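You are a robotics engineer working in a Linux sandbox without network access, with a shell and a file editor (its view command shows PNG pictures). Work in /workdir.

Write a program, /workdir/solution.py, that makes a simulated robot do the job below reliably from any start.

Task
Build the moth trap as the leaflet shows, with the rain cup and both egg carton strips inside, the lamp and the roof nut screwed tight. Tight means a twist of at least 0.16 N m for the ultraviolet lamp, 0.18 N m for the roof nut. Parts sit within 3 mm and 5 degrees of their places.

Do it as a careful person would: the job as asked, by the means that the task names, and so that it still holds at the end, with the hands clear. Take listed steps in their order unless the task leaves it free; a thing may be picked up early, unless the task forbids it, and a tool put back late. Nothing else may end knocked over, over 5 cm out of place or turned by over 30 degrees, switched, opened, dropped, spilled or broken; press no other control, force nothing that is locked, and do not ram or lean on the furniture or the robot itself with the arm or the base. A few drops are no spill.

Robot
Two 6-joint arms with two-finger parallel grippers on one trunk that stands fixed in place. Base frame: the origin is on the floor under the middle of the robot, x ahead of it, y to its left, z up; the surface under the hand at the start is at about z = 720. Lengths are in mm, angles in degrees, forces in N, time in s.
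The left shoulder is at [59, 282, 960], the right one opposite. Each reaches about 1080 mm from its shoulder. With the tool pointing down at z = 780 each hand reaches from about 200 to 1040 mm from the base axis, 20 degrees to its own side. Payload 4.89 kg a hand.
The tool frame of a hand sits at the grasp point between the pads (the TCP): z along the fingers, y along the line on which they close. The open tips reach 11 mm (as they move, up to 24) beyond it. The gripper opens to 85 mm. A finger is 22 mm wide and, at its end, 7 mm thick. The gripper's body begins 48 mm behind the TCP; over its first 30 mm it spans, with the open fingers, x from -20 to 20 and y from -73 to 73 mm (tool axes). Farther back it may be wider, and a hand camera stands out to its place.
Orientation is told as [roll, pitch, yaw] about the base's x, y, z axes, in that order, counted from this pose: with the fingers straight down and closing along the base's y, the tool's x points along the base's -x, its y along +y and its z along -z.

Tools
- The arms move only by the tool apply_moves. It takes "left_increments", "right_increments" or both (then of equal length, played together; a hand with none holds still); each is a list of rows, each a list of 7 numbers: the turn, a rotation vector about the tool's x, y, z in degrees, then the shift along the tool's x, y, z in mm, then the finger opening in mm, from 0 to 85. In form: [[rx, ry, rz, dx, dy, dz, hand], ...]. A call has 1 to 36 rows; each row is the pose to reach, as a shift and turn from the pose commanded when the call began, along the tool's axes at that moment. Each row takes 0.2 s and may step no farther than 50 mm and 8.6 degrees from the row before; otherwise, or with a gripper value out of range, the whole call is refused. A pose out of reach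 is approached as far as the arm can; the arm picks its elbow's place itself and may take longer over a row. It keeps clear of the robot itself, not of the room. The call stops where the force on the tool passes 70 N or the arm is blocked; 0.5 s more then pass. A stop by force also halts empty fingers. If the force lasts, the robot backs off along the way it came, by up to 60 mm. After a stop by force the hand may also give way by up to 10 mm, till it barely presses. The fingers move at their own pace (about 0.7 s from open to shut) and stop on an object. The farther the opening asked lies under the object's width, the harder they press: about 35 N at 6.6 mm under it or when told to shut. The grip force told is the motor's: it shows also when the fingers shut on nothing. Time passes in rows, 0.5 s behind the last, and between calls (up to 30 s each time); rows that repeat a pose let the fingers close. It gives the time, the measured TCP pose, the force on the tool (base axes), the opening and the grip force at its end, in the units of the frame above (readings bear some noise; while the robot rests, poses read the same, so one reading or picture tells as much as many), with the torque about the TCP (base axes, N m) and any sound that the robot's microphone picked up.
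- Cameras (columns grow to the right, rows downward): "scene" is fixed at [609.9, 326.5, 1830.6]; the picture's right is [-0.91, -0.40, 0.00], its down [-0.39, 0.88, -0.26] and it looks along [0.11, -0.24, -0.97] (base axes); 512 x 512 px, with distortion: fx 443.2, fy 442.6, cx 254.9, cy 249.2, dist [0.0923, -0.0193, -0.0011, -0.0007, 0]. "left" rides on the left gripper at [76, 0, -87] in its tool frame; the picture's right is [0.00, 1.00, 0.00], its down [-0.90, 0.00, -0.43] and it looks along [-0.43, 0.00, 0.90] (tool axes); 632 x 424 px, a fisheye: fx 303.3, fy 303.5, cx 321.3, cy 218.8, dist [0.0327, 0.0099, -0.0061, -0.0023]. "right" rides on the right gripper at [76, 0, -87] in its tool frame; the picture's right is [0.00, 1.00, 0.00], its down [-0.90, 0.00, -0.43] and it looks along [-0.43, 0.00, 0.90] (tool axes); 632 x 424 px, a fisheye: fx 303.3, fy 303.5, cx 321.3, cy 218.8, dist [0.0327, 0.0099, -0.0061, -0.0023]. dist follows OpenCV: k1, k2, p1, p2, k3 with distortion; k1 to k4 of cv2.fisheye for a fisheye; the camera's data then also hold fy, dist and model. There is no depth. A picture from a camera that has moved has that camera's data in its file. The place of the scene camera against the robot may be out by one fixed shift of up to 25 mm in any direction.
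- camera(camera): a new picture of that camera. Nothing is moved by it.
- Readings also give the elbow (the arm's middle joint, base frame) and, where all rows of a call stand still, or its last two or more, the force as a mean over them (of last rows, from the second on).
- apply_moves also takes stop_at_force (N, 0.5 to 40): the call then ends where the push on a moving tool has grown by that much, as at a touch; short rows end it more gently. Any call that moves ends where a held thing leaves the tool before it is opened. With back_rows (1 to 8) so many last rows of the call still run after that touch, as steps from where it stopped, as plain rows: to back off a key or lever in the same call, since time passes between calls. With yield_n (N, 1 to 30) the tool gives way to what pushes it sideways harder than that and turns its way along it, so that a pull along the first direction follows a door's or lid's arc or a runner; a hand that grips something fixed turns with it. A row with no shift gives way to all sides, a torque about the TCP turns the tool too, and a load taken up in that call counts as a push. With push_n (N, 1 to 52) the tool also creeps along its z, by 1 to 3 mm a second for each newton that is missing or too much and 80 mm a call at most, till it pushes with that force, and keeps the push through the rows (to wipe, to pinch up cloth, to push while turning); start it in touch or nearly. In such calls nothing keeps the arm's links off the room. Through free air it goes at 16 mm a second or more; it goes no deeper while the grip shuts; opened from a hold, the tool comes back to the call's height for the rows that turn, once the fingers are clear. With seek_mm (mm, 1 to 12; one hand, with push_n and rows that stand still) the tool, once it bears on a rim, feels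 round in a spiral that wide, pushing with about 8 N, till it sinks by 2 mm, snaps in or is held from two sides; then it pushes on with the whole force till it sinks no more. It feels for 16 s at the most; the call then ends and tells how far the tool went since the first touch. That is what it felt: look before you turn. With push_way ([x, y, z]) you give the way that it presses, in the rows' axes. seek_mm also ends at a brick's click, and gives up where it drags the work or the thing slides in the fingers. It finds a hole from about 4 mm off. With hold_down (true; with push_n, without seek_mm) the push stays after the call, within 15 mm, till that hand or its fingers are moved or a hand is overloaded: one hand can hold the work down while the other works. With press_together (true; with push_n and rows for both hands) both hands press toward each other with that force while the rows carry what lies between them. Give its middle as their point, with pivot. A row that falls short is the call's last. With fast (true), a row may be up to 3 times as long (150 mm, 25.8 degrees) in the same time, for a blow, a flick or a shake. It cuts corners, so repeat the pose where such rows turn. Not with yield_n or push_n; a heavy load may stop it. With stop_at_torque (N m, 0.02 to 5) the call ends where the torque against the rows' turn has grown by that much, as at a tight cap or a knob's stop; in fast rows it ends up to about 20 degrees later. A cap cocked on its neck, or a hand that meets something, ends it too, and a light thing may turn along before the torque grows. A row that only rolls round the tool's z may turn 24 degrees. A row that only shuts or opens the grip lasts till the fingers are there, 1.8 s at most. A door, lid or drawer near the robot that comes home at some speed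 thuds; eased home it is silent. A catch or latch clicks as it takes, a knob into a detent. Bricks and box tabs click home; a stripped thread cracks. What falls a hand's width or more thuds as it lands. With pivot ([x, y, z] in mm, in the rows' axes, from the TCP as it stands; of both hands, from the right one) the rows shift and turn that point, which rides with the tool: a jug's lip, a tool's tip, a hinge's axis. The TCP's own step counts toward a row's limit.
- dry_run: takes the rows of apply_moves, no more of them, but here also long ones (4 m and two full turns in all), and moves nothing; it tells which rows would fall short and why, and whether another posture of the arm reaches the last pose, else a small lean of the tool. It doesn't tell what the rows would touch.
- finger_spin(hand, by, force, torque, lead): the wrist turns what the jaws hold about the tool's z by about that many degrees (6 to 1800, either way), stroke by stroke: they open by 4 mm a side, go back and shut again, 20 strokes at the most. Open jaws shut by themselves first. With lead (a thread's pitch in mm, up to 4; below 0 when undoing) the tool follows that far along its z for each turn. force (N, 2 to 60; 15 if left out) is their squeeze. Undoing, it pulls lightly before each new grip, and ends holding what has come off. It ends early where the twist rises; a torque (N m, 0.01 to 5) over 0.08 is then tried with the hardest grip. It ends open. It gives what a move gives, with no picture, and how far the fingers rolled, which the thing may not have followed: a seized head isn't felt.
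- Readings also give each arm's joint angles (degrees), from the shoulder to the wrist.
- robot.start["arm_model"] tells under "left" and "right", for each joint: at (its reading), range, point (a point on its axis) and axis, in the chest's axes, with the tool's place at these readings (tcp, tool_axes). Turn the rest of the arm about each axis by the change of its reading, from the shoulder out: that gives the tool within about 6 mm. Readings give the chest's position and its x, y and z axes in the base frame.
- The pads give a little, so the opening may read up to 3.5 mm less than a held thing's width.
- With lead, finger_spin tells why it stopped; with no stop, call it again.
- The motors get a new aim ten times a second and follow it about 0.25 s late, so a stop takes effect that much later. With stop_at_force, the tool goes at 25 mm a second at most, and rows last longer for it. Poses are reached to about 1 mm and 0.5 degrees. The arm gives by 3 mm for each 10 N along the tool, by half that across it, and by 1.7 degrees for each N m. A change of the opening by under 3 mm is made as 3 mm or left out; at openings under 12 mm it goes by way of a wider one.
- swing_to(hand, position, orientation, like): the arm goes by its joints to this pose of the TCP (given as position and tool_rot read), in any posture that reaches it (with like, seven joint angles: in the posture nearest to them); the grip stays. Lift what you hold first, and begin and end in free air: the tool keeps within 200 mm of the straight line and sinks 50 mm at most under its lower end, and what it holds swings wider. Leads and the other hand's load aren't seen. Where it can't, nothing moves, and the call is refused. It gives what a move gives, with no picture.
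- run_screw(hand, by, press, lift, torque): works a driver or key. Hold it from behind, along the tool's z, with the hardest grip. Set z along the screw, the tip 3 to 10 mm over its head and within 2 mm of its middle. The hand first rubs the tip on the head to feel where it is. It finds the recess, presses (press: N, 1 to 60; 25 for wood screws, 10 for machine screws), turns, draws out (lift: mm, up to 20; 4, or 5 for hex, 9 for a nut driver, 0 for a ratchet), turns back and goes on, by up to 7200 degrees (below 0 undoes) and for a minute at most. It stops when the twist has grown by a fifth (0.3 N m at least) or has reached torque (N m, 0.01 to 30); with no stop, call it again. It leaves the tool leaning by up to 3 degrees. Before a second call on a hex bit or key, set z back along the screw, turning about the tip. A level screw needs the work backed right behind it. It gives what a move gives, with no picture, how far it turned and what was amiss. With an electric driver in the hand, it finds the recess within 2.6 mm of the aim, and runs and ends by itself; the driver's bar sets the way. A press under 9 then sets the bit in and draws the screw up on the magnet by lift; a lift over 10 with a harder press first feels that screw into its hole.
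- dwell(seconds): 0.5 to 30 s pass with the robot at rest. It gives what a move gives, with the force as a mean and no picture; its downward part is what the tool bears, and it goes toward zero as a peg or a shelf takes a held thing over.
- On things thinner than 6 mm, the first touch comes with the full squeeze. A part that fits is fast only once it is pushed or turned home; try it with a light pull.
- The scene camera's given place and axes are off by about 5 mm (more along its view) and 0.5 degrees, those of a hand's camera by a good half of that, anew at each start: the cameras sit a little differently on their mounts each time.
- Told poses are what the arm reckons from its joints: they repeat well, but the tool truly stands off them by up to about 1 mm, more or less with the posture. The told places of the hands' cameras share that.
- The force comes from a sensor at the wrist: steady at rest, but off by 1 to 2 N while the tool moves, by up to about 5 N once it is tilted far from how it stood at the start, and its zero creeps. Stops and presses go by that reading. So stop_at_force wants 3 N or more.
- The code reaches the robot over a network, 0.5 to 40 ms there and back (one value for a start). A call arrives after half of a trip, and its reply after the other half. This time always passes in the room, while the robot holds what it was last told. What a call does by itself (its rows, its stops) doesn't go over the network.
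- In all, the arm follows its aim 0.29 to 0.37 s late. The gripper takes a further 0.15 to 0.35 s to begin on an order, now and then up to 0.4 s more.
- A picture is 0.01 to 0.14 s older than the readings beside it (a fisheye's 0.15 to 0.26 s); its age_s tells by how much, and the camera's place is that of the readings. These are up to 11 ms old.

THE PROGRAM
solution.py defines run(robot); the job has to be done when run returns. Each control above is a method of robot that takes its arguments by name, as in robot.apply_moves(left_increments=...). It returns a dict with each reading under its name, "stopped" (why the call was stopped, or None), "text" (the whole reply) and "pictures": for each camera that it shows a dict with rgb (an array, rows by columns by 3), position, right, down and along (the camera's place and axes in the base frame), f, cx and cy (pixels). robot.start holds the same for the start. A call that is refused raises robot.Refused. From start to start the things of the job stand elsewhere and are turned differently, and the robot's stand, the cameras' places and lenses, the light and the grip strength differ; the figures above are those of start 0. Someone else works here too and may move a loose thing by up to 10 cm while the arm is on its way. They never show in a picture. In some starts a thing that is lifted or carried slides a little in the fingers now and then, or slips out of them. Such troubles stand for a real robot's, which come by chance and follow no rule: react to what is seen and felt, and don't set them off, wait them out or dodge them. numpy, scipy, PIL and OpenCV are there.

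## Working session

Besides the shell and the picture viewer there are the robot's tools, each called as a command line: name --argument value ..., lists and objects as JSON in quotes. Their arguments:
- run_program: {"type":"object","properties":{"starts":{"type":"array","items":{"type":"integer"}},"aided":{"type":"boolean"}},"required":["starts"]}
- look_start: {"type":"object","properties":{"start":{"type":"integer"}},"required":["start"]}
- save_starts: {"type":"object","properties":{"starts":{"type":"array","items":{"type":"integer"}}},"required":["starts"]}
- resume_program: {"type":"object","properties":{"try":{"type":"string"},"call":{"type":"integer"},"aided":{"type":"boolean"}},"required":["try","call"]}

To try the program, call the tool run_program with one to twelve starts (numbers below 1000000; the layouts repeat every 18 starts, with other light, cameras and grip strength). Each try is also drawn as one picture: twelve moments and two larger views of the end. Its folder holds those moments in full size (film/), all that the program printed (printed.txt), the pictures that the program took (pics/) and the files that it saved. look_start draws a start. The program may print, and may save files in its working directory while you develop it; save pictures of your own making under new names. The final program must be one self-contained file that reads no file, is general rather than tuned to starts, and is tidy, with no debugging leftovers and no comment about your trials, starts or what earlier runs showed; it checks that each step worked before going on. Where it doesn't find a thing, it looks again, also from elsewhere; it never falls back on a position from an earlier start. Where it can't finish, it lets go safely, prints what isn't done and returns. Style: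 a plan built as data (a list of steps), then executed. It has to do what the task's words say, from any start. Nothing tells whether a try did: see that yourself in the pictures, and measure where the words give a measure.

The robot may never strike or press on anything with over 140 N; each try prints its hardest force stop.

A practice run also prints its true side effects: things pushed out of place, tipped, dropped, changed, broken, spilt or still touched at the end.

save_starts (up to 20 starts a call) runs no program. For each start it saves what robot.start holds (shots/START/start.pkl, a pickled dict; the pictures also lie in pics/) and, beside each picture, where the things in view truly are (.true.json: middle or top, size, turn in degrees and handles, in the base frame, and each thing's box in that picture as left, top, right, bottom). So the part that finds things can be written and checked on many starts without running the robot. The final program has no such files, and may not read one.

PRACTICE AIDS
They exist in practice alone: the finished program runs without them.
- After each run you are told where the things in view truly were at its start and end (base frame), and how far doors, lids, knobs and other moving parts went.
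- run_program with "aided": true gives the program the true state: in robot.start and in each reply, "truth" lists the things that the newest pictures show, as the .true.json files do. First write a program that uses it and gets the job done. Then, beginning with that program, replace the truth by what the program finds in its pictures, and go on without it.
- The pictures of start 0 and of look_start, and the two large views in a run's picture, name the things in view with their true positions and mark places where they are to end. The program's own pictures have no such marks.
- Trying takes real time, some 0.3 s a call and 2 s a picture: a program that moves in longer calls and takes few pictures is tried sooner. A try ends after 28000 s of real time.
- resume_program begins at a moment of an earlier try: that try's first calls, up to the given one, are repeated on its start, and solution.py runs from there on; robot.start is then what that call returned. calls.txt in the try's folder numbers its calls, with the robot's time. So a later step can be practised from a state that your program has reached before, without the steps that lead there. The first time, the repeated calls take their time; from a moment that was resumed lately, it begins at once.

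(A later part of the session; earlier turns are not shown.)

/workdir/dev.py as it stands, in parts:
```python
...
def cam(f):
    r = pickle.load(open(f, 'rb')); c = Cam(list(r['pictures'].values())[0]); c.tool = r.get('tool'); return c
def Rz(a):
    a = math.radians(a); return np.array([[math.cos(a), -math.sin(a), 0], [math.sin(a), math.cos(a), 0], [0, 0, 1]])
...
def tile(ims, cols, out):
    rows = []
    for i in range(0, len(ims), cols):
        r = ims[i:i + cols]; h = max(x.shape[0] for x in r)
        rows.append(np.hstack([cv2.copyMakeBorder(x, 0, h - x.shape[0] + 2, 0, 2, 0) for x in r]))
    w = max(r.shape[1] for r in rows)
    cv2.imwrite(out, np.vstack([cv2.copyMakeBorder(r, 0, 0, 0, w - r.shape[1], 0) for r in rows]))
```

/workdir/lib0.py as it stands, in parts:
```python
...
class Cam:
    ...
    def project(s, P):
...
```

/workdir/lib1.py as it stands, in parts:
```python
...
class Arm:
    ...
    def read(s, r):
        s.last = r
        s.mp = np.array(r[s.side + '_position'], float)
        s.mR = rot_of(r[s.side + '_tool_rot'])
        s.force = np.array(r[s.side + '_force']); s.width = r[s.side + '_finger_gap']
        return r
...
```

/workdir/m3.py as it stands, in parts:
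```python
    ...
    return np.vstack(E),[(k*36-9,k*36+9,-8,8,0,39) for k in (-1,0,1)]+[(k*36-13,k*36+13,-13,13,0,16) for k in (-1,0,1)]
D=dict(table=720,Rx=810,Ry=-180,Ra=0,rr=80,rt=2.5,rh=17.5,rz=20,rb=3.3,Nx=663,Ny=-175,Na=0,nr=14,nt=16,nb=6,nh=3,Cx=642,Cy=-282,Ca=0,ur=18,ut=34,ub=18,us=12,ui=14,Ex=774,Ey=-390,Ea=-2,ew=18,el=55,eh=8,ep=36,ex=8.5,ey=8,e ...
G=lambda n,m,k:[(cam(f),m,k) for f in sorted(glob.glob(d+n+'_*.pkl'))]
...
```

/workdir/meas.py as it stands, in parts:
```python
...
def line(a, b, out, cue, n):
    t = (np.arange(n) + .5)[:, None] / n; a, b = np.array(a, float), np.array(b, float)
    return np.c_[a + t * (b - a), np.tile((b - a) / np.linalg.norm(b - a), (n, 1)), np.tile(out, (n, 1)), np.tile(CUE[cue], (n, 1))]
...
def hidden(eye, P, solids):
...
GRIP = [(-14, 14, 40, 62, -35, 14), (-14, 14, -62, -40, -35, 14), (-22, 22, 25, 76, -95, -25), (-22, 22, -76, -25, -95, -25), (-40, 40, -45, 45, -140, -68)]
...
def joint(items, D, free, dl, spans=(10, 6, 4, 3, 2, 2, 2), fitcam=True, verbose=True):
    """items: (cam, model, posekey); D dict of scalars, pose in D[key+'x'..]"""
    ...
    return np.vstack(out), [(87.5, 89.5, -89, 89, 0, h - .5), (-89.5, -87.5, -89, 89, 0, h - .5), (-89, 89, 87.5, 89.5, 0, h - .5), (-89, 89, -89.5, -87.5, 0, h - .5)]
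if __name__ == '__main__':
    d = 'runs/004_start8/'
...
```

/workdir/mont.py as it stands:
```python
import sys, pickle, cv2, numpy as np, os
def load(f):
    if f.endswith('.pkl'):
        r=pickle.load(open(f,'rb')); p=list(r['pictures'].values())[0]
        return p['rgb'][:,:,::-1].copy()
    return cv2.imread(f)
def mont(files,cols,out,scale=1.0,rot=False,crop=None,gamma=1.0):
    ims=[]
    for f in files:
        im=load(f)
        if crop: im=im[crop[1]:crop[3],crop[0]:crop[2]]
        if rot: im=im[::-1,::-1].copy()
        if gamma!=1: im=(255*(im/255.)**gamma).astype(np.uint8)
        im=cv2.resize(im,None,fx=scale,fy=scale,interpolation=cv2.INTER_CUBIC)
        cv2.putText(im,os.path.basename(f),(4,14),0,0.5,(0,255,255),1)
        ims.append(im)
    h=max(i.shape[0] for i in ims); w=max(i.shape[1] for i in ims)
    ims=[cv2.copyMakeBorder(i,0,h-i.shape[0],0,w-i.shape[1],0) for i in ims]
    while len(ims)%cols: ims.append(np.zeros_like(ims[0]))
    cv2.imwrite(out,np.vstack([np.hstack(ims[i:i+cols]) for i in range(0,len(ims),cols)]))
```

run_program --starts '[18,19,20,21,22,23,24,25,26]' --aided true

```text
start 18: the program ran to its end; ended at 27 s after 15 calls; force stops 0; side effects: none; picture: runs/006_start18/film.png
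truly, at the start (base frame, mm): moth trap tub middle [901.0, 143.0, 757.0], turned 57.0 degrees; egg carton strip middle [726.0, 158.0, 740.0], turned -110.0 degrees; egg carton strip middle [986.0, -271.0, 740.0], turned 92.0 degrees; rain cup middle [678.0, -334.0, 737.0], turned -7.0 degrees; funnel lid middle [906.0, 423.0, 748.0], turned -10.0 degrees; vane middle [722.0, 514.0, 774.0], turned -97.0 degrees; vane middle [718.0, 472.0, 774.0], turned -97.0 degrees; vane middle [713.0, 430.0, 774.0], turned -97.0 degrees; vane middle [708.0, 389.0, 774.0], turned -97.0 degrees; rain roof middle [780.0, -104.0, 730.0], turned -88.0 degrees; ultraviolet lamp middle [702.0, 337.0, 793.0], turned -97.0 degrees; roof nut middle [855.0, -316.0, 728.0], turned 81.0 degrees; vane rack middle [712.0, 424.0, 732.0], turned -97.0 degrees
truly, at the end (base frame, mm): moth trap tub middle [901.0, 143.0, 757.0], turned 57.0 degrees; egg carton strip middle [726.0, 158.0, 740.0], turned -110.0 degrees; egg carton strip middle [986.0, -271.0, 740.0], turned 92.0 degrees; rain cup middle [678.0, -334.0, 737.0], turned -7.0 degrees; funnel lid middle [906.0, 423.0, 748.0], turned -10.0 degrees; vane middle [722.0, 514.0, 774.0], turned -97.0 degrees; vane middle [718.0, 472.0, 774.0], turned -97.0 degrees; vane middle [713.0, 430.0, 774.0], turned -97.0 degrees; vane middle [708.0, 389.0, 774.0], turned -97.0 degrees; rain roof middle [780.0, -104.0, 730.0], turned -88.0 degrees; ultraviolet lamp middle [702.0, 337.0, 793.0], turned -97.0 degrees; roof nut middle [855.0, -316.0, 728.0], turned 81.0 degrees; vane rack middle [712.0, 424.0, 732.0], turned -97.0 degrees

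start 19: the program ran to its end; ended at 28 s after 15 calls; force stops 0; side effects: none; picture: runs/006_start19/film.png
truly, at the start (base frame, mm): moth trap tub middle [921.0, -117.0, 757.0], turned 91.0 degrees; egg carton strip middle [881.0, -370.0, 740.0], turned -74.0 degrees; egg carton strip middle [736.0, -341.0, 740.0], turned 117.0 degrees; rain cup middle [627.0, -355.0, 737.0], turned -87.0 degrees; funnel lid middle [836.0, 225.0, 748.0], turned 94.0 degrees; vane middle [677.0, 291.0, 774.0], turned -94.0 degrees; vane middle [675.0, 249.0, 774.0], turned -94.0 degrees; vane middle [672.0, 207.0, 774.0], turned -94.0 degrees; vane middle [669.0, 165.0, 774.0], turned -94.0 degrees; rain roof middle [686.0, -114.0, 730.0], turned 120.0 degrees; ultraviolet lamp middle [665.0, 113.0, 793.0], turned -94.0 degrees; roof nut middle [751.0, -449.0, 728.0], turned 49.0 degrees; vane rack middle [671.0, 201.0, 732.0], turned -94.0 degrees
truly, at the end (base frame, mm): moth trap tub middle [921.0, -117.0, 757.0], turned 91.0 degrees; egg carton strip middle [881.0, -370.0, 740.0], turned -74.0 degrees; egg carton strip middle [736.0, -341.0, 740.0], turned 117.0 degrees; rain cup middle [627.0, -355.0, 737.0], turned -87.0 degrees; funnel lid middle [836.0, 225.0, 748.0], turned 94.0 degrees; vane middle [677.0, 291.0, 774.0], turned -94.0 degrees; vane middle [675.0, 249.0, 774.0], turned -94.0 degrees; vane middle [672.0, 207.0, 774.0], turned -94.0 degrees; vane middle [669.0, 165.0, 774.0], turned -94.0 degrees; rain roof middle [686.0, -114.0, 730.0], turned 120.0 degrees; ultraviolet lamp middle [665.0, 113.0, 793.0], turned -94.0 degrees; roof nut middle [751.0, -449.0, 728.0], turned 49.0 degrees

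start 20: the program ran to its end; ended at 28 s after 15 calls; force stops 0; side effects: none; picture: runs/006_start20/film.png
truly, at the start (base frame, mm): moth trap tub middle [838.0, 19.0, 757.0], turned 126.0 degrees; egg carton strip middle [639.0, -27.0, 740.0], turned 11.0 degrees; egg carton strip middle [643.0, -173.0, 740.0], turned 168.0 degrees; rain cup middle [631.0, -355.0, 737.0], turned -146.0 degrees; funnel lid middle [864.0, 323.0, 748.0], turned 31.0 degrees; vane middle [654.0, 368.0, 774.0], turned -80.0 degrees; vane middle [661.0, 327.0, 774.0], turned -80.0 degrees; vane middle [668.0, 285.0, 774.0], turned -80.0 degrees; vane middle [676.0, 244.0, 774.0], turned -80.0 degrees; rain roof middle [816.0, -221.0, 730.0], turned 179.0 degrees; ultraviolet lamp middle [684.0, 193.0, 793.0], turned -80.0 degrees; roof nut middle [929.0, -291.0, 728.0], turned 171.0 degrees; vane rack middle [669.0, 279.0, 732.0], turned -80.0 degrees
truly, at the end (base frame, mm): moth trap tub middle [838.0, 19.0, 757.0], turned 126.0 degrees; egg carton strip middle [639.0, -27.0, 740.0], turned 11.0 degrees; egg carton strip middle [643.0, -173.0, 740.0], turned 168.0 degrees; rain cup middle [631.0, -355.0, 737.0], turned -146.0 degrees; funnel lid middle [864.0, 323.0, 748.0], turned 31.0 degrees; vane middle [654.0, 368.0, 774.0], turned -80.0 degrees; vane middle [661.0, 327.0, 774.0], turned -80.0 degrees; vane middle [668.0, 285.0, 774.0], turned -80.0 degrees; vane middle [676.0, 244.0, 774.0], turned -80.0 degrees; rain roof middle [816.0, -221.0, 730.0], turned 179.0 degrees; ultraviolet lamp middle [684.0, 193.0, 793.0], turned -80.0 degrees; roof nut middle [929.0, -291.0, 728.0], turned 171.0 degrees; vane rack middle [669.0, 279.0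, 732.0], turned -80.0 degrees

start 21: the program ran to its end; ended at 26 s after 15 calls; force stops 0; side effects: none; picture: runs/006_start21/film.png
truly, at the start (base frame, mm): moth trap tub middle [893.0, -29.0, 757.0], turned 21.0 degrees; egg carton strip middle [738.0, -120.0, 740.0], turned -85.0 degrees; egg carton strip middle [744.0, -420.0, 740.0], turned 132.0 degrees; rain cup middle [880.0, -449.0, 737.0], turned 152.0 degrees; funnel lid middle [896.0, 374.0, 748.0], turned -67.0 degrees; vane middle [694.0, 369.0, 774.0], turned -87.0 degrees; vane middle [696.0, 327.0, 774.0], turned -87.0 degrees; vane middle [698.0, 285.0, 774.0], turned -87.0 degrees; vane middle [701.0, 243.0, 774.0], turned -87.0 degrees; rain roof middle [925.0, -283.0, 730.0], turned -179.0 degrees; ultraviolet lamp middle [704.0, 191.0, 793.0], turned -87.0 degrees; roof nut middle [804.0, -219.0, 728.0], turned -125.0 degrees; vane rack middle [699.0, 279.0, 732.0], turned -87.0 degrees
truly, at the end (base frame, mm): moth trap tub middle [893.0, -29.0, 757.0], turned 21.0 degrees; egg carton strip middle [738.0, -120.0, 740.0], turned -85.0 degrees; egg carton strip middle [744.0, -420.0, 740.0], turned 132.0 degrees; rain cup middle [880.0, -449.0, 737.0], turned 152.0 degrees; funnel lid middle [896.0, 374.0, 748.0], turned -67.0 degrees; vane middle [694.0, 369.0, 774.0], turned -87.0 degrees; vane middle [696.0, 327.0, 774.0], turned -87.0 degrees; vane middle [698.0, 285.0, 774.0], turned -87.0 degrees; vane middle [701.0, 243.0, 774.0], turned -87.0 degrees; rain roof middle [925.0, -283.0, 730.0], turned -179.0 degrees; ultraviolet lamp middle [704.0, 191.0, 793.0], turned -87.0 degrees; roof nut middle [804.0, -219.0, 728.0], turned -125.0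 degrees; vane rack middle [699.0, 279.0, 732.0], turned -87.0 degrees

start 22: the program ran to its end; ended at 27 s after 15 calls; force stops 0; side effects: none; picture: runs/006_start22/film.png
truly, at the start (base frame, mm): moth trap tub middle [858.0, 44.0, 757.0], turned -76.0 degrees; egg carton strip middle [638.0, 21.0, 740.0], turned 120.0 degrees; egg carton strip middle [655.0, -315.0, 740.0], turned -177.0 degrees; rain cup middle [571.0, -429.0, 737.0], turned 153.0 degrees; funnel lid middle [888.0, 371.0, 748.0], turned 85.0 degrees; vane middle [669.0, 321.0, 774.0], turned -111.0 degrees; vane middle [654.0, 281.0, 774.0], turned -111.0 degrees; vane middle [639.0, 242.0, 774.0], turned -111.0 degrees; vane middle [624.0, 203.0, 774.0], turned -111.0 degrees; rain roof middle [832.0, -194.0, 730.0], turned 160.0 degrees; ultraviolet lamp middle [606.0, 154.0, 793.0], turned -111.0 degrees; roof nut middle [651.0, -250.0, 728.0], turned 139.0 degrees; vane rack middle [637.0, 236.0, 732.0], turned -111.0 degrees
truly, at the end (base frame, mm): moth trap tub middle [858.0, 44.0, 757.0], turned -76.0 degrees; egg carton strip middle [638.0, 21.0, 740.0], turned 120.0 degrees; egg carton strip middle [655.0, -315.0, 740.0], turned -177.0 degrees; rain cup middle [571.0, -429.0, 737.0], turned 153.0 degrees; funnel lid middle [888.0, 371.0, 748.0], turned 85.0 degrees; vane middle [669.0, 321.0, 774.0], turned -111.0 degrees; vane middle [654.0, 281.0, 774.0], turned -111.0 degrees; vane middle [639.0, 242.0, 774.0], turned -111.0 degrees; vane middle [624.0, 203.0, 774.0], turned -111.0 degrees; rain roof middle [832.0, -194.0, 730.0], turned 160.0 degrees; ultraviolet lamp middle [606.0, 154.0, 793.0], turned -111.0 degrees; roof nut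 middle [651.0, -250.0, 728.0], turned 139.0 degrees; vane rack middle [637.0, 236.0, 732.0], turned -111.0 degrees

start 23: the program ran to its end; ended at 28 s after 15 calls; force stops 0; side effects: none; picture: runs/006_start23/film.png
truly, at the start (base frame, mm): moth trap tub middle [876.0, 148.0, 757.0], turned -127.0 degrees; egg carton strip middle [972.0, -155.0, 740.0], turned 49.0 degrees; egg carton strip middle [711.0, -335.0, 740.0], turned 51.0 degrees; rain cup middle [614.0, -25.0, 737.0], turned 68.0 degrees; funnel lid middle [851.0, 514.0, 748.0], turned -56.0 degrees; vane middle [650.0, 558.0, 774.0], turned -94.0 degrees; vane middle [647.0, 516.0, 774.0], turned -94.0 degrees; vane middle [643.0, 475.0, 774.0], turned -94.0 degrees; vane middle [640.0, 433.0, 774.0], turned -94.0 degrees; rain roof middle [810.0, -80.0, 730.0], turned -90.0 degrees; ultraviolet lamp middle [636.0, 381.0, 793.0], turned -94.0 degrees; roof nut middle [946.0, -58.0, 728.0], turned 112.0 degrees; vane rack middle [643.0, 469.0, 732.0], turned -94.0 degrees
truly, at the end (base frame, mm): moth trap tub middle [876.0, 148.0, 757.0], turned -127.0 degrees; egg carton strip middle [972.0, -155.0, 740.0], turned 49.0 degrees; egg carton strip middle [711.0, -335.0, 740.0], turned 51.0 degrees; rain cup middle [614.0, -25.0, 737.0], turned 68.0 degrees; funnel lid middle [851.0, 514.0, 748.0], turned -56.0 degrees; vane middle [650.0, 558.0, 774.0], turned -94.0 degrees; vane middle [647.0, 516.0, 774.0], turned -94.0 degrees; vane middle [643.0, 475.0, 774.0], turned -94.0 degrees; vane middle [640.0, 433.0, 774.0], turned -94.0 degrees; rain roof middle [810.0, -80.0, 730.0], turned -90.0 degrees; ultraviolet lamp middle [636.0, 381.0, 793.0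], turned -94.0 degrees; roof nut middle [946.0, -58.0, 728.0], turned 112.0 degrees; vane rack middle [643.0, 469.0, 732.0], turned -94.0 degrees

start 24: the program ran to its end; ended at 28 s after 15 calls; force stops 0; side effects: none; picture: runs/006_start24/film.png
truly, at the start (base frame, mm): moth trap tub middle [941.0, 82.0, 757.0], turned 169.0 degrees; egg carton strip middle [659.0, 3.0, 740.0], turned 142.0 degrees; egg carton strip middle [838.0, -313.0, 740.0], turned -154.0 degrees; rain cup middle [632.0, -314.0, 737.0], turned -72.0 degrees; funnel lid middle [904.0, 360.0, 748.0], turned -76.0 degrees; vane middle [681.0, 355.0, 774.0], turned -104.0 degrees; vane middle [671.0, 314.0, 774.0], turned -104.0 degrees; vane middle [660.0, 273.0, 774.0], turned -104.0 degrees; vane middle [650.0, 232.0, 774.0], turned -104.0 degrees; rain roof middle [916.0, -164.0, 730.0], turned -11.0 degrees; ultraviolet lamp middle [637.0, 182.0, 793.0], turned -104.0 degrees; roof nut middle [697.0, -433.0, 728.0], turned 18.0 degrees; vane rack middle [659.0, 267.0, 732.0], turned -104.0 degrees
truly, at the end (base frame, mm): moth trap tub middle [941.0, 82.0, 757.0], turned 169.0 degrees; egg carton strip middle [659.0, 3.0, 740.0], turned 142.0 degrees; egg carton strip middle [838.0, -313.0, 740.0], turned -154.0 degrees; rain cup middle [632.0, -314.0, 737.0], turned -72.0 degrees; funnel lid middle [904.0, 360.0, 748.0], turned -76.0 degrees; vane middle [681.0, 355.0, 774.0], turned -104.0 degrees; vane middle [671.0, 314.0, 774.0], turned -104.0 degrees; vane middle [660.0, 273.0, 774.0], turned -104.0 degrees; vane middle [650.0, 232.0, 774.0], turned -104.0 degrees; rain roof middle [916.0, -164.0, 730.0], turned -11.0 degrees; ultraviolet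 lamp middle [637.0, 182.0, 793.0], turned -104.0 degrees; roof nut middle [697.0, -433.0, 728.0], turned 18.0 degrees; vane rack middle [659.0, 267.0, 732.0], turned -104.0 degrees

start 25: the program ran to its end; ended at 27 s after 15 calls; force stops 0; side effects: none; picture: runs/006_start25/film.png
truly, at the start (base frame, mm): moth trap tub middle [901.0, 98.0, 757.0], turned -151.0 degrees; egg carton strip middle [935.0, -345.0, 740.0], turned -88.0 degrees; egg carton strip middle [696.0, -82.0, 740.0], turned 109.0 degrees; rain cup middle [732.0, -357.0, 737.0], turned 0.0 degrees; funnel lid middle [944.0, 412.0, 748.0], turned 73.0 degrees; vane middle [726.0, 455.0, 774.0], turned -84.0 degrees; vane middle [730.0, 413.0, 774.0], turned -84.0 degrees; vane middle [735.0, 371.0, 774.0], turned -84.0 degrees; vane middle [740.0, 330.0, 774.0], turned -84.0 degrees; rain roof middle [845.0, -129.0, 730.0], turned -89.0 degrees; ultraviolet lamp middle [746.0, 278.0, 793.0], turned -84.0 degrees; roof nut middle [837.0, -263.0, 728.0], turned 13.0 degrees; vane rack middle [736.0, 365.0, 732.0], turned -84.0 degrees
truly, at the end (base frame, mm): moth trap tub middle [901.0, 98.0, 757.0], turned -151.0 degrees; egg carton strip middle [935.0, -345.0, 740.0], turned -88.0 degrees; egg carton strip middle [696.0, -82.0, 740.0], turned 109.0 degrees; rain cup middle [732.0, -357.0, 737.0], turned 0.0 degrees; funnel lid middle [944.0, 412.0, 748.0], turned 73.0 degrees; vane middle [726.0, 455.0, 774.0], turned -84.0 degrees; vane middle [730.0, 413.0, 774.0], turned -84.0 degrees; vane middle [735.0, 371.0, 774.0], turned -84.0 degrees; vane middle [740.0, 330.0, 774.0], turned -84.0 degrees; rain roof middle [845.0, -129.0, 730.0], turned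 -89.0 degrees; ultraviolet lamp middle [746.0, 278.0, 793.0], turned -84.0 degrees; roof nut middle [837.0, -263.0, 728.0], turned 13.0 degrees; vane rack middle [736.0, 365.0, 732.0], turned -84.0 degrees

start 26: the program ran to its end; ended at 27 s after 15 calls; force stops 0; side effects: none; picture: runs/006_start26/film.png
truly, at the start (base frame, mm): moth trap tub middle [759.0, 114.0, 757.0], turned -11.0 degrees; egg carton strip middle [661.0, -71.0, 740.0], turned -2.0 degrees; egg carton strip middle [706.0, -293.0, 740.0], turned 104.0 degrees; rain cup middle [680.0, -133.0, 737.0], turned 72.0 degrees; funnel lid middle [859.0, 449.0, 748.0], turned 179.0 degrees; vane middle [658.0, 446.0, 774.0], turned -99.0 degrees; vane middle [651.0, 405.0, 774.0], turned -99.0 degrees; vane middle [644.0, 363.0, 774.0], turned -99.0 degrees; vane middle [637.0, 322.0, 774.0], turned -99.0 degrees; rain roof middle [960.0, -156.0, 730.0], turned -3.0 degrees; ultraviolet lamp middle [629.0, 271.0, 793.0], turned -99.0 degrees; roof nut middle [892.0, -301.0, 728.0], turned -93.0 degrees; vane rack middle [643.0, 357.0, 732.0], turned -99.0 degrees
truly, at the end (base frame, mm): moth trap tub middle [759.0, 114.0, 757.0], turned -11.0 degrees; egg carton strip middle [661.0, -71.0, 740.0], turned -2.0 degrees; egg carton strip middle [706.0, -293.0, 740.0], turned 104.0 degrees; rain cup middle [680.0, -133.0, 737.0], turned 72.0 degrees; funnel lid middle [859.0, 449.0, 748.0], turned 179.0 degrees; vane middle [658.0, 446.0, 774.0], turned -99.0 degrees; vane middle [651.0, 405.0, 774.0], turned -99.0 degrees; vane middle [644.0, 363.0, 774.0], turned -99.0 degrees; vane middle [637.0, 322.0, 774.0], turned -99.0 degrees; rain roof middle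 [960.0, -156.0, 730.0], turned -3.0 degrees; ultraviolet lamp middle [629.0, 271.0, 793.0], turned -99.0 degrees; roof nut middle [892.0, -301.0, 728.0], turned -93.0 degrees; vane rack middle [643.0, 357.0, 732.0], turned -99.0 degrees
```

```bash
cd /workdir; python3 -c "
from mont import *
fs=[f'runs/006_start{s}/{k}.pkl' for s,k in ((19,'L0'),(19,'L1'),(19,'L2'),(22,'R0'),(22,'R1'),(22,'R2'),(23,'R0'),(24,'L2'),(25,'R1'))]
mont(fs,3,'v/a.png',0.8)
"
```

```text
(no output)
```

View /workdir/v/a.png

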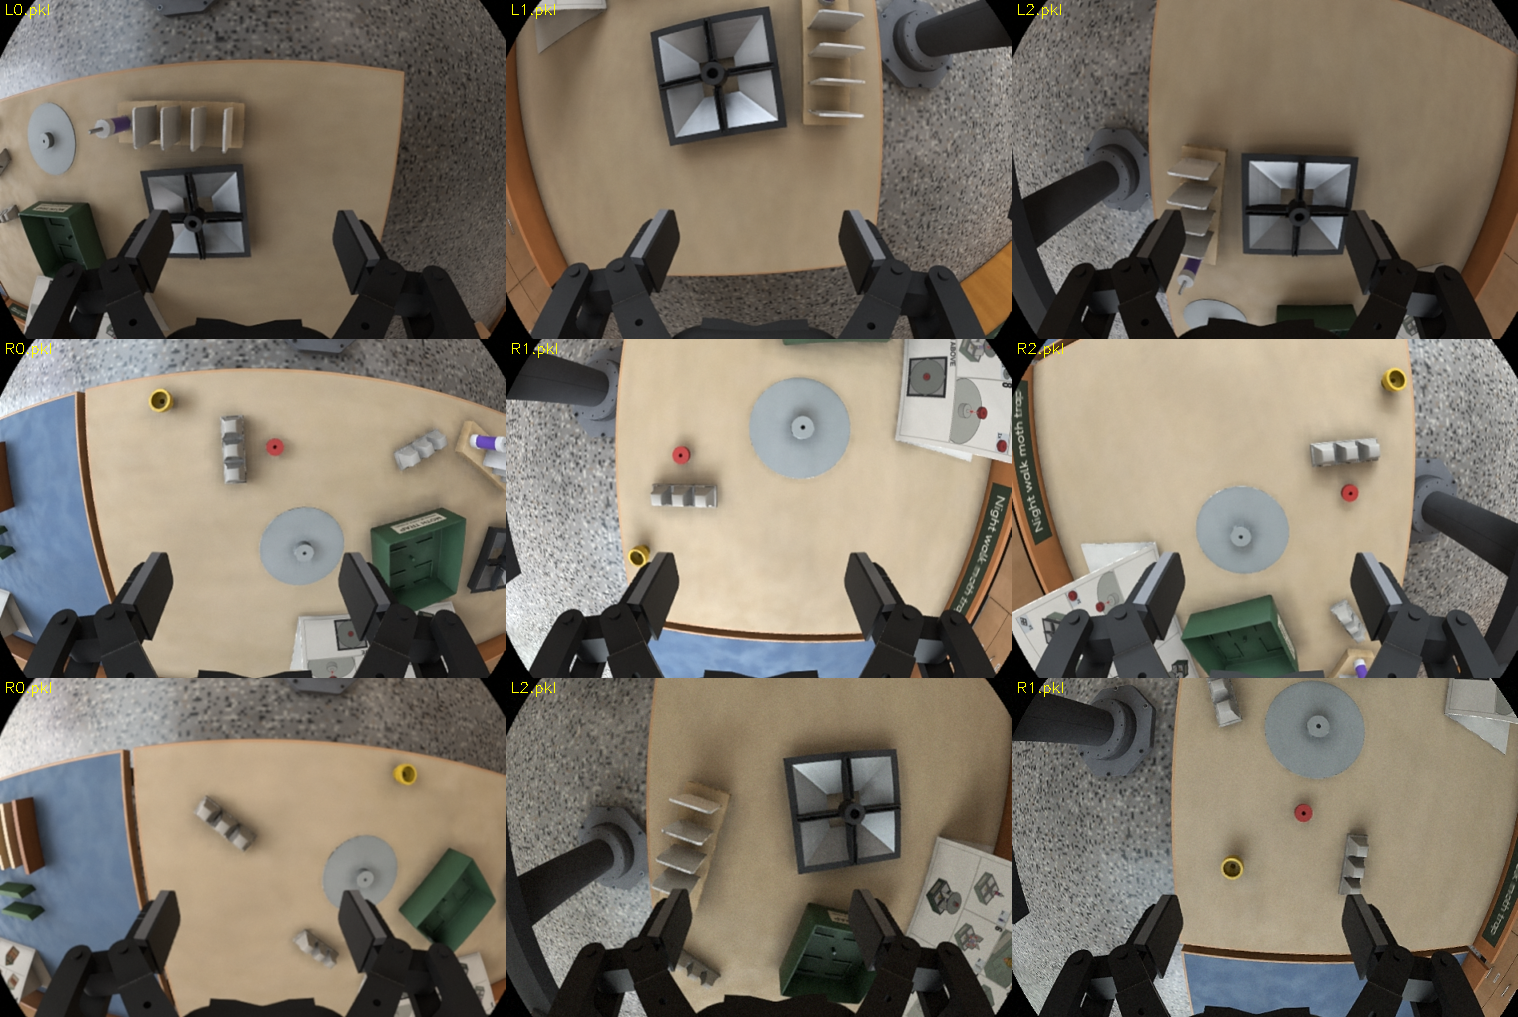

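```bash
cd /workdir; cat > m4.py <<'EOF'
from meas import *
def truth(s):
    T={}
    for c in ('scene','left','right'):
        for t in json.load(open(f'shots/{s%18}/pics/000_{c}.true.json'))['things']: T[(t['name'],tuple(t['centre']))]=t
    return list(T.values())
def feat(c):
    l=np.log(cv2.GaussianBlur(c.rgb.astype(np.float32),(0,0),1.0)+4)
    return np.dstack([l[...,0]-l[...,2],l[...,1]-(l[...,0]+l[...,2])/2,l.mean(2)])
if __name__=='__main__':
    pts={'moth trap tub':[(0,20,4),(30,0,4),(-60,-20,4),(0,87,70)],'egg carton strip':[(0,0,40),(36,0,30),(-36,0,30),(18,0,10)],'rain cup':[(0,0,26),(10,0,30),(-10,0,30)],'funnel lid':[(85,40,30),(-85,-40,30),(40,85,30)],'rain roof':[(50,0,3),(-50,0,3),(0,30,3)],'ultraviolet lamp':[(0,0,55),(0,0,65)],'roof nut':[(7,0,12),(-7,0,12)],'vane':[(0,0,75)],'vane rack':[(62,0,24),(-104,0,24)]}
    S={}; tabs=[]
    for s in range(18,27):
        for k in ('L0','L1','L2','R0','R1','R2','S'):
            c=cam(f'runs/006_start{s}/{k}.pkl'); F=feat(c)
            g=np.stack(np.meshgrid(np.arange(650,1000,8),np.arange(-400,500,8),[720]),-1).reshape(-1,3).astype(float)
            def get(P):
                P=np.array(P,float); uv=c.project(P); ok=(uv>5).all(1)&(uv<np.array(F.shape[1::-1])-5).all(1)&(((P-c.p)@c.R[2])/np.linalg.norm(P-c.p,axis=1)>.6)
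                if c.tool: tp,tR=c.tool[:2]; ok&=~hidden(tR.T@(c.p-tp),(P-tp)@tR,GRIP)
                u=uv[ok].round().astype(int); return F[u[:,1],u[:,0]]
            f=get(g); w=f[f[:,0]>np.percentile(f[:,0],35)]; t=np.median(w,0); tabs.append(t)
            near=np.abs(f[:,0]-t[0])<.22; S.setdefault('table',[]).append(f[near]-t)
            if k=='S': continue
            for th in truth(s):
                if th['name'] in pts:
                    P=np.array(pts[th['name']],float)@Rz(th['yaw']).T+[th['centre'][0],th['centre'][1],720]
                    S.setdefault(th['name'],[]).append(get(P)-t)
                    if th['name']=='funnel lid': S.setdefault('funnel',[]).append(get(np.array([(55,30,18),(-55,-30,18),(30,55,18),(-30,-55,18)],float)@Rz(th['yaw']).T+[th['centre'][0],th['centre'][1],720])-t)
    print('table abs',np.percentile(tabs,[0,10,50,90,100],axis=0).T)
    for k,v in S.items():
        v=np.vstack(v); p=np.percentile(v,[3,15,50,85,97],axis=0).T; print(f'{k:18s}',len(v),'warm',p[0],'green',p[1],'bright',p[2])
EOF
python3 m4.py
cat > m5.py <<'EOF'
from meas import *
import meas, copy
from m3 import roof,nut,cup,egg
def pads(D,eye):
    E=[]; g=42.55
    for s in (-1,1):
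        E+=[line([-D['xa'],s*g,-20],[-D['xa'],s*g,-1],[-1,0,0],'dark',8),line([-7,s*g,D['zt']],[7,s*g,D['zt']],[0,0,1],'dark',6),line([D['xb'],s*(g+1.2),D['zt']],[D['xb'],s*(g+5),D['zt']],[0,0,1],'any',3),line([D['xa'],s*(g+D['tk']),1.5],[D['xa'],s*(g+D['tk']),5.5],[0,s,0],'any',2)]
    return np.vstack(E),[]
def toolcam(c):
    k=copy.copy(c); tp,tR=c.tool[:2]; k.p=tR.T@(c.p-tp)+[0,0,0]; k.R=c.R@tR; k.p=np.array([76.0,0,-87.0])+[0,0,720]; k.tool=(np.array([0,0,5000.]),np.eye(3)); return k
D,dl=pickle.load(open('v/cal10r.pkl','rb')); D.update(table=720,rr=80,rt=3,rh=17,rz=20,Fx=0,Fy=0,Fa=0,xa=11,zt=9,xb=10,tk=6.5)
d='runs/005_start10/'
G=lambda n,m,k:[(cam(f),m,k) for f in sorted(glob.glob(d+n+'_*.pkl'))]
it=G('roof',roof,'R')+G('nut',nut,'N')+G('cup',cup,'C')
dl,_=joint(it,D,dict(Rx=3,Ry=3,Nx=2,Ny=2,Cx=2,Cy=2),dl,spans=(3,2,2))
f=[(toolcam(c),pads,'F') for c,_,_ in it[6:]]
_,i1=joint(f,D,dict(Fy=2,Fa=1,xa=2,zt=2,xb=2,tk=1),dl,spans=(6,4,3,2,2),fitcam=False)
D,dl=pickle.load(open('v/cal8b.pkl','rb')); D.update(table=720,lo=91,li=78.7,lh=30,hh=56,Fx=0,Fy=0,Fa=0,xa=11,zt=9,xb=10,tk=6.5)
d='runs/004_start8/'
it=[(cam(f), lid, 'L') for f in sorted(glob.glob(d + 'lid*.pkl'))]
dl,_=joint(it,D,dict(Lx=3,Ly=3,La=2),dl,spans=(3,2,2))
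f=[(toolcam(cam(d+k+'.pkl')),pads,'F') for k in ('lamp_a','rack_a','lid_0','lid_2','tub_2')]
_,i2=joint(f,D,dict(Fy=2,Fa=1,xa=2,zt=2,xb=2,tk=1),dl,spans=(6,4,3,2,2),fitcam=False)
tile([i1[0],i2[0]],1,'v/a.png')
EOF
sed -i 's/^D=dict(table=720,Rx=810/if __name__!="__main__": raise_=0\nD=dict(table=720,Rx=810/' m3.py; python3 - <<'EOF'
s=open('/workdir/m3.py').read(); s=s[:s.index('if __name__')]; open('/workdir/m3.py','w').write(s)
EOF
python3 m5.py
```

```text
table abs [[0.2  0.25 0.3  0.35 0.48]
 [0.02 0.03 0.04 0.06 0.07]
 [4.56 4.68 4.9  5.11 5.26]]
table              141019 warm [-0.17 -0.05 -0.    0.04  0.1 ] green [-0.02 -0.01 -0.    0.01  0.04] bright [-1.07 -0.32 -0.    0.13  0.25]
moth trap tub      104 warm [-0.44 -0.41 -0.37 -0.3  -0.11] green [-0.03  0.11  0.18  0.25  0.28] bright [-1.66 -1.22 -0.94 -0.63 -0.41]
egg carton strip   214 warm [-0.26 -0.24 -0.22 -0.16 -0.06] green [-0.04 -0.03 -0.03 -0.02 -0.01] bright [-0.98 -0.45  0.    0.11  0.18]
rain cup           75 warm [0.44 0.63 1.   1.35 1.72] green [0.16 0.25 0.39 0.52 0.69] bright [-2.01 -1.48 -0.96 -0.36 -0.02]
funnel lid         73 warm [-0.41 -0.38 -0.34 -0.26 -0.12] green [-0.06 -0.05 -0.05 -0.03 -0.02] bright [-1.14 -0.98 -0.8  -0.62 -0.36]
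funnel             106 warm [-0.42 -0.39 -0.33 -0.27 -0.23] green [-0.06 -0.05 -0.04 -0.03 -0.02] bright [-0.79 -0.43 -0.04  0.23  0.45]
vane               97 warm [-0.31 -0.3  -0.23 -0.08 -0.01] green [-0.04 -0.04 -0.03 -0.02 -0.01] bright [-0.25 -0.18  0.17  0.3   0.42]
rain roof          101 warm [-0.38 -0.36 -0.32 -0.31 -0.28] green [-0.03 -0.03 -0.02 -0.02 -0.01] bright [-0.27 -0.13 -0.03  0.26  0.42]
ultraviolet lamp   49 warm [-0.81 -0.55 -0.36 -0.24 -0.17] green [-0.61 -0.41 -0.1  -0.03 -0.03] bright [-0.71 -0.61 -0.15  0.3   0.52]
roof nut           54 warm [0.14 0.31 0.59 0.8  0.99] green [-0.63 -0.51 -0.45 -0.31 -0.22] bright [-1.57 -0.63 -0.5  -0.24 -0.12]
vane rack          51 warm [-0.55 -0.26 -0.11  0.16  0.2 ] green [-0.31 -0.03 -0.    0.01  0.02] bright [-0.44 -0.36 -0.22  0.13  0.46]
Rx=809.92(0.04) Ry=-180.29(0.04) Nx=662.83(0.08) Ny=-174.62(0.08) Cx=641.69(0.08) Cy=-281.49(0.07)
cam [ 4.36 -0.43 -2.43  0.16 -0.16  0.11] [0.19 0.16 0.09 0.05 0.06 0.15]
mad ['0.26/158', '0.27/150', '0.25/153', '0.29/132', '0.37/132', '0.38/146', '0.17/62', '0.29/62', '0.22/54', '0.27/78', '0.33/78', '0.33/83']
Fy=1.06(0.04) Fa=-0.19(0.09) xa=9.96(0.10) zt=9.63(0.13) xb=9.45(0.13) tk=7.80(0.13)
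cam [ 4.36 -0.43 -2.43  0.16 -0.16  0.11] [0. 0. 0. 0. 0. 0.]
mad ['0.06/38', '0.07/38', '0.16/38', '0.06/38', '0.11/38', '0.18/38']
Lx=858.78(0.02) Ly=449.11(0.03) La=178.61(0.07)
cam [ 3.59 -0.28 -3.28  0.33  0.    0.3 ] [0.1  0.11 0.05 0.03 0.03 0.06]
mad ['0.24/362', '0.23/362', '0.38/326', '0.34/353', '0.25/358', '0.26/354']
Fy=0.93(0.05) Fa=-0.09(0.10) xa=11.36(0.11) zt=10.95(0.15) xb=8.10(0.16) tk=5.89(0.14)
cam [ 3.59 -0.28 -3.28  0.33  0.    0.3 ] [0. 0. 0. 0. 0. 0.]
mad ['0.12/35', '0.09/36', '0.14/38', '0.12/38', '0.19/38']
```

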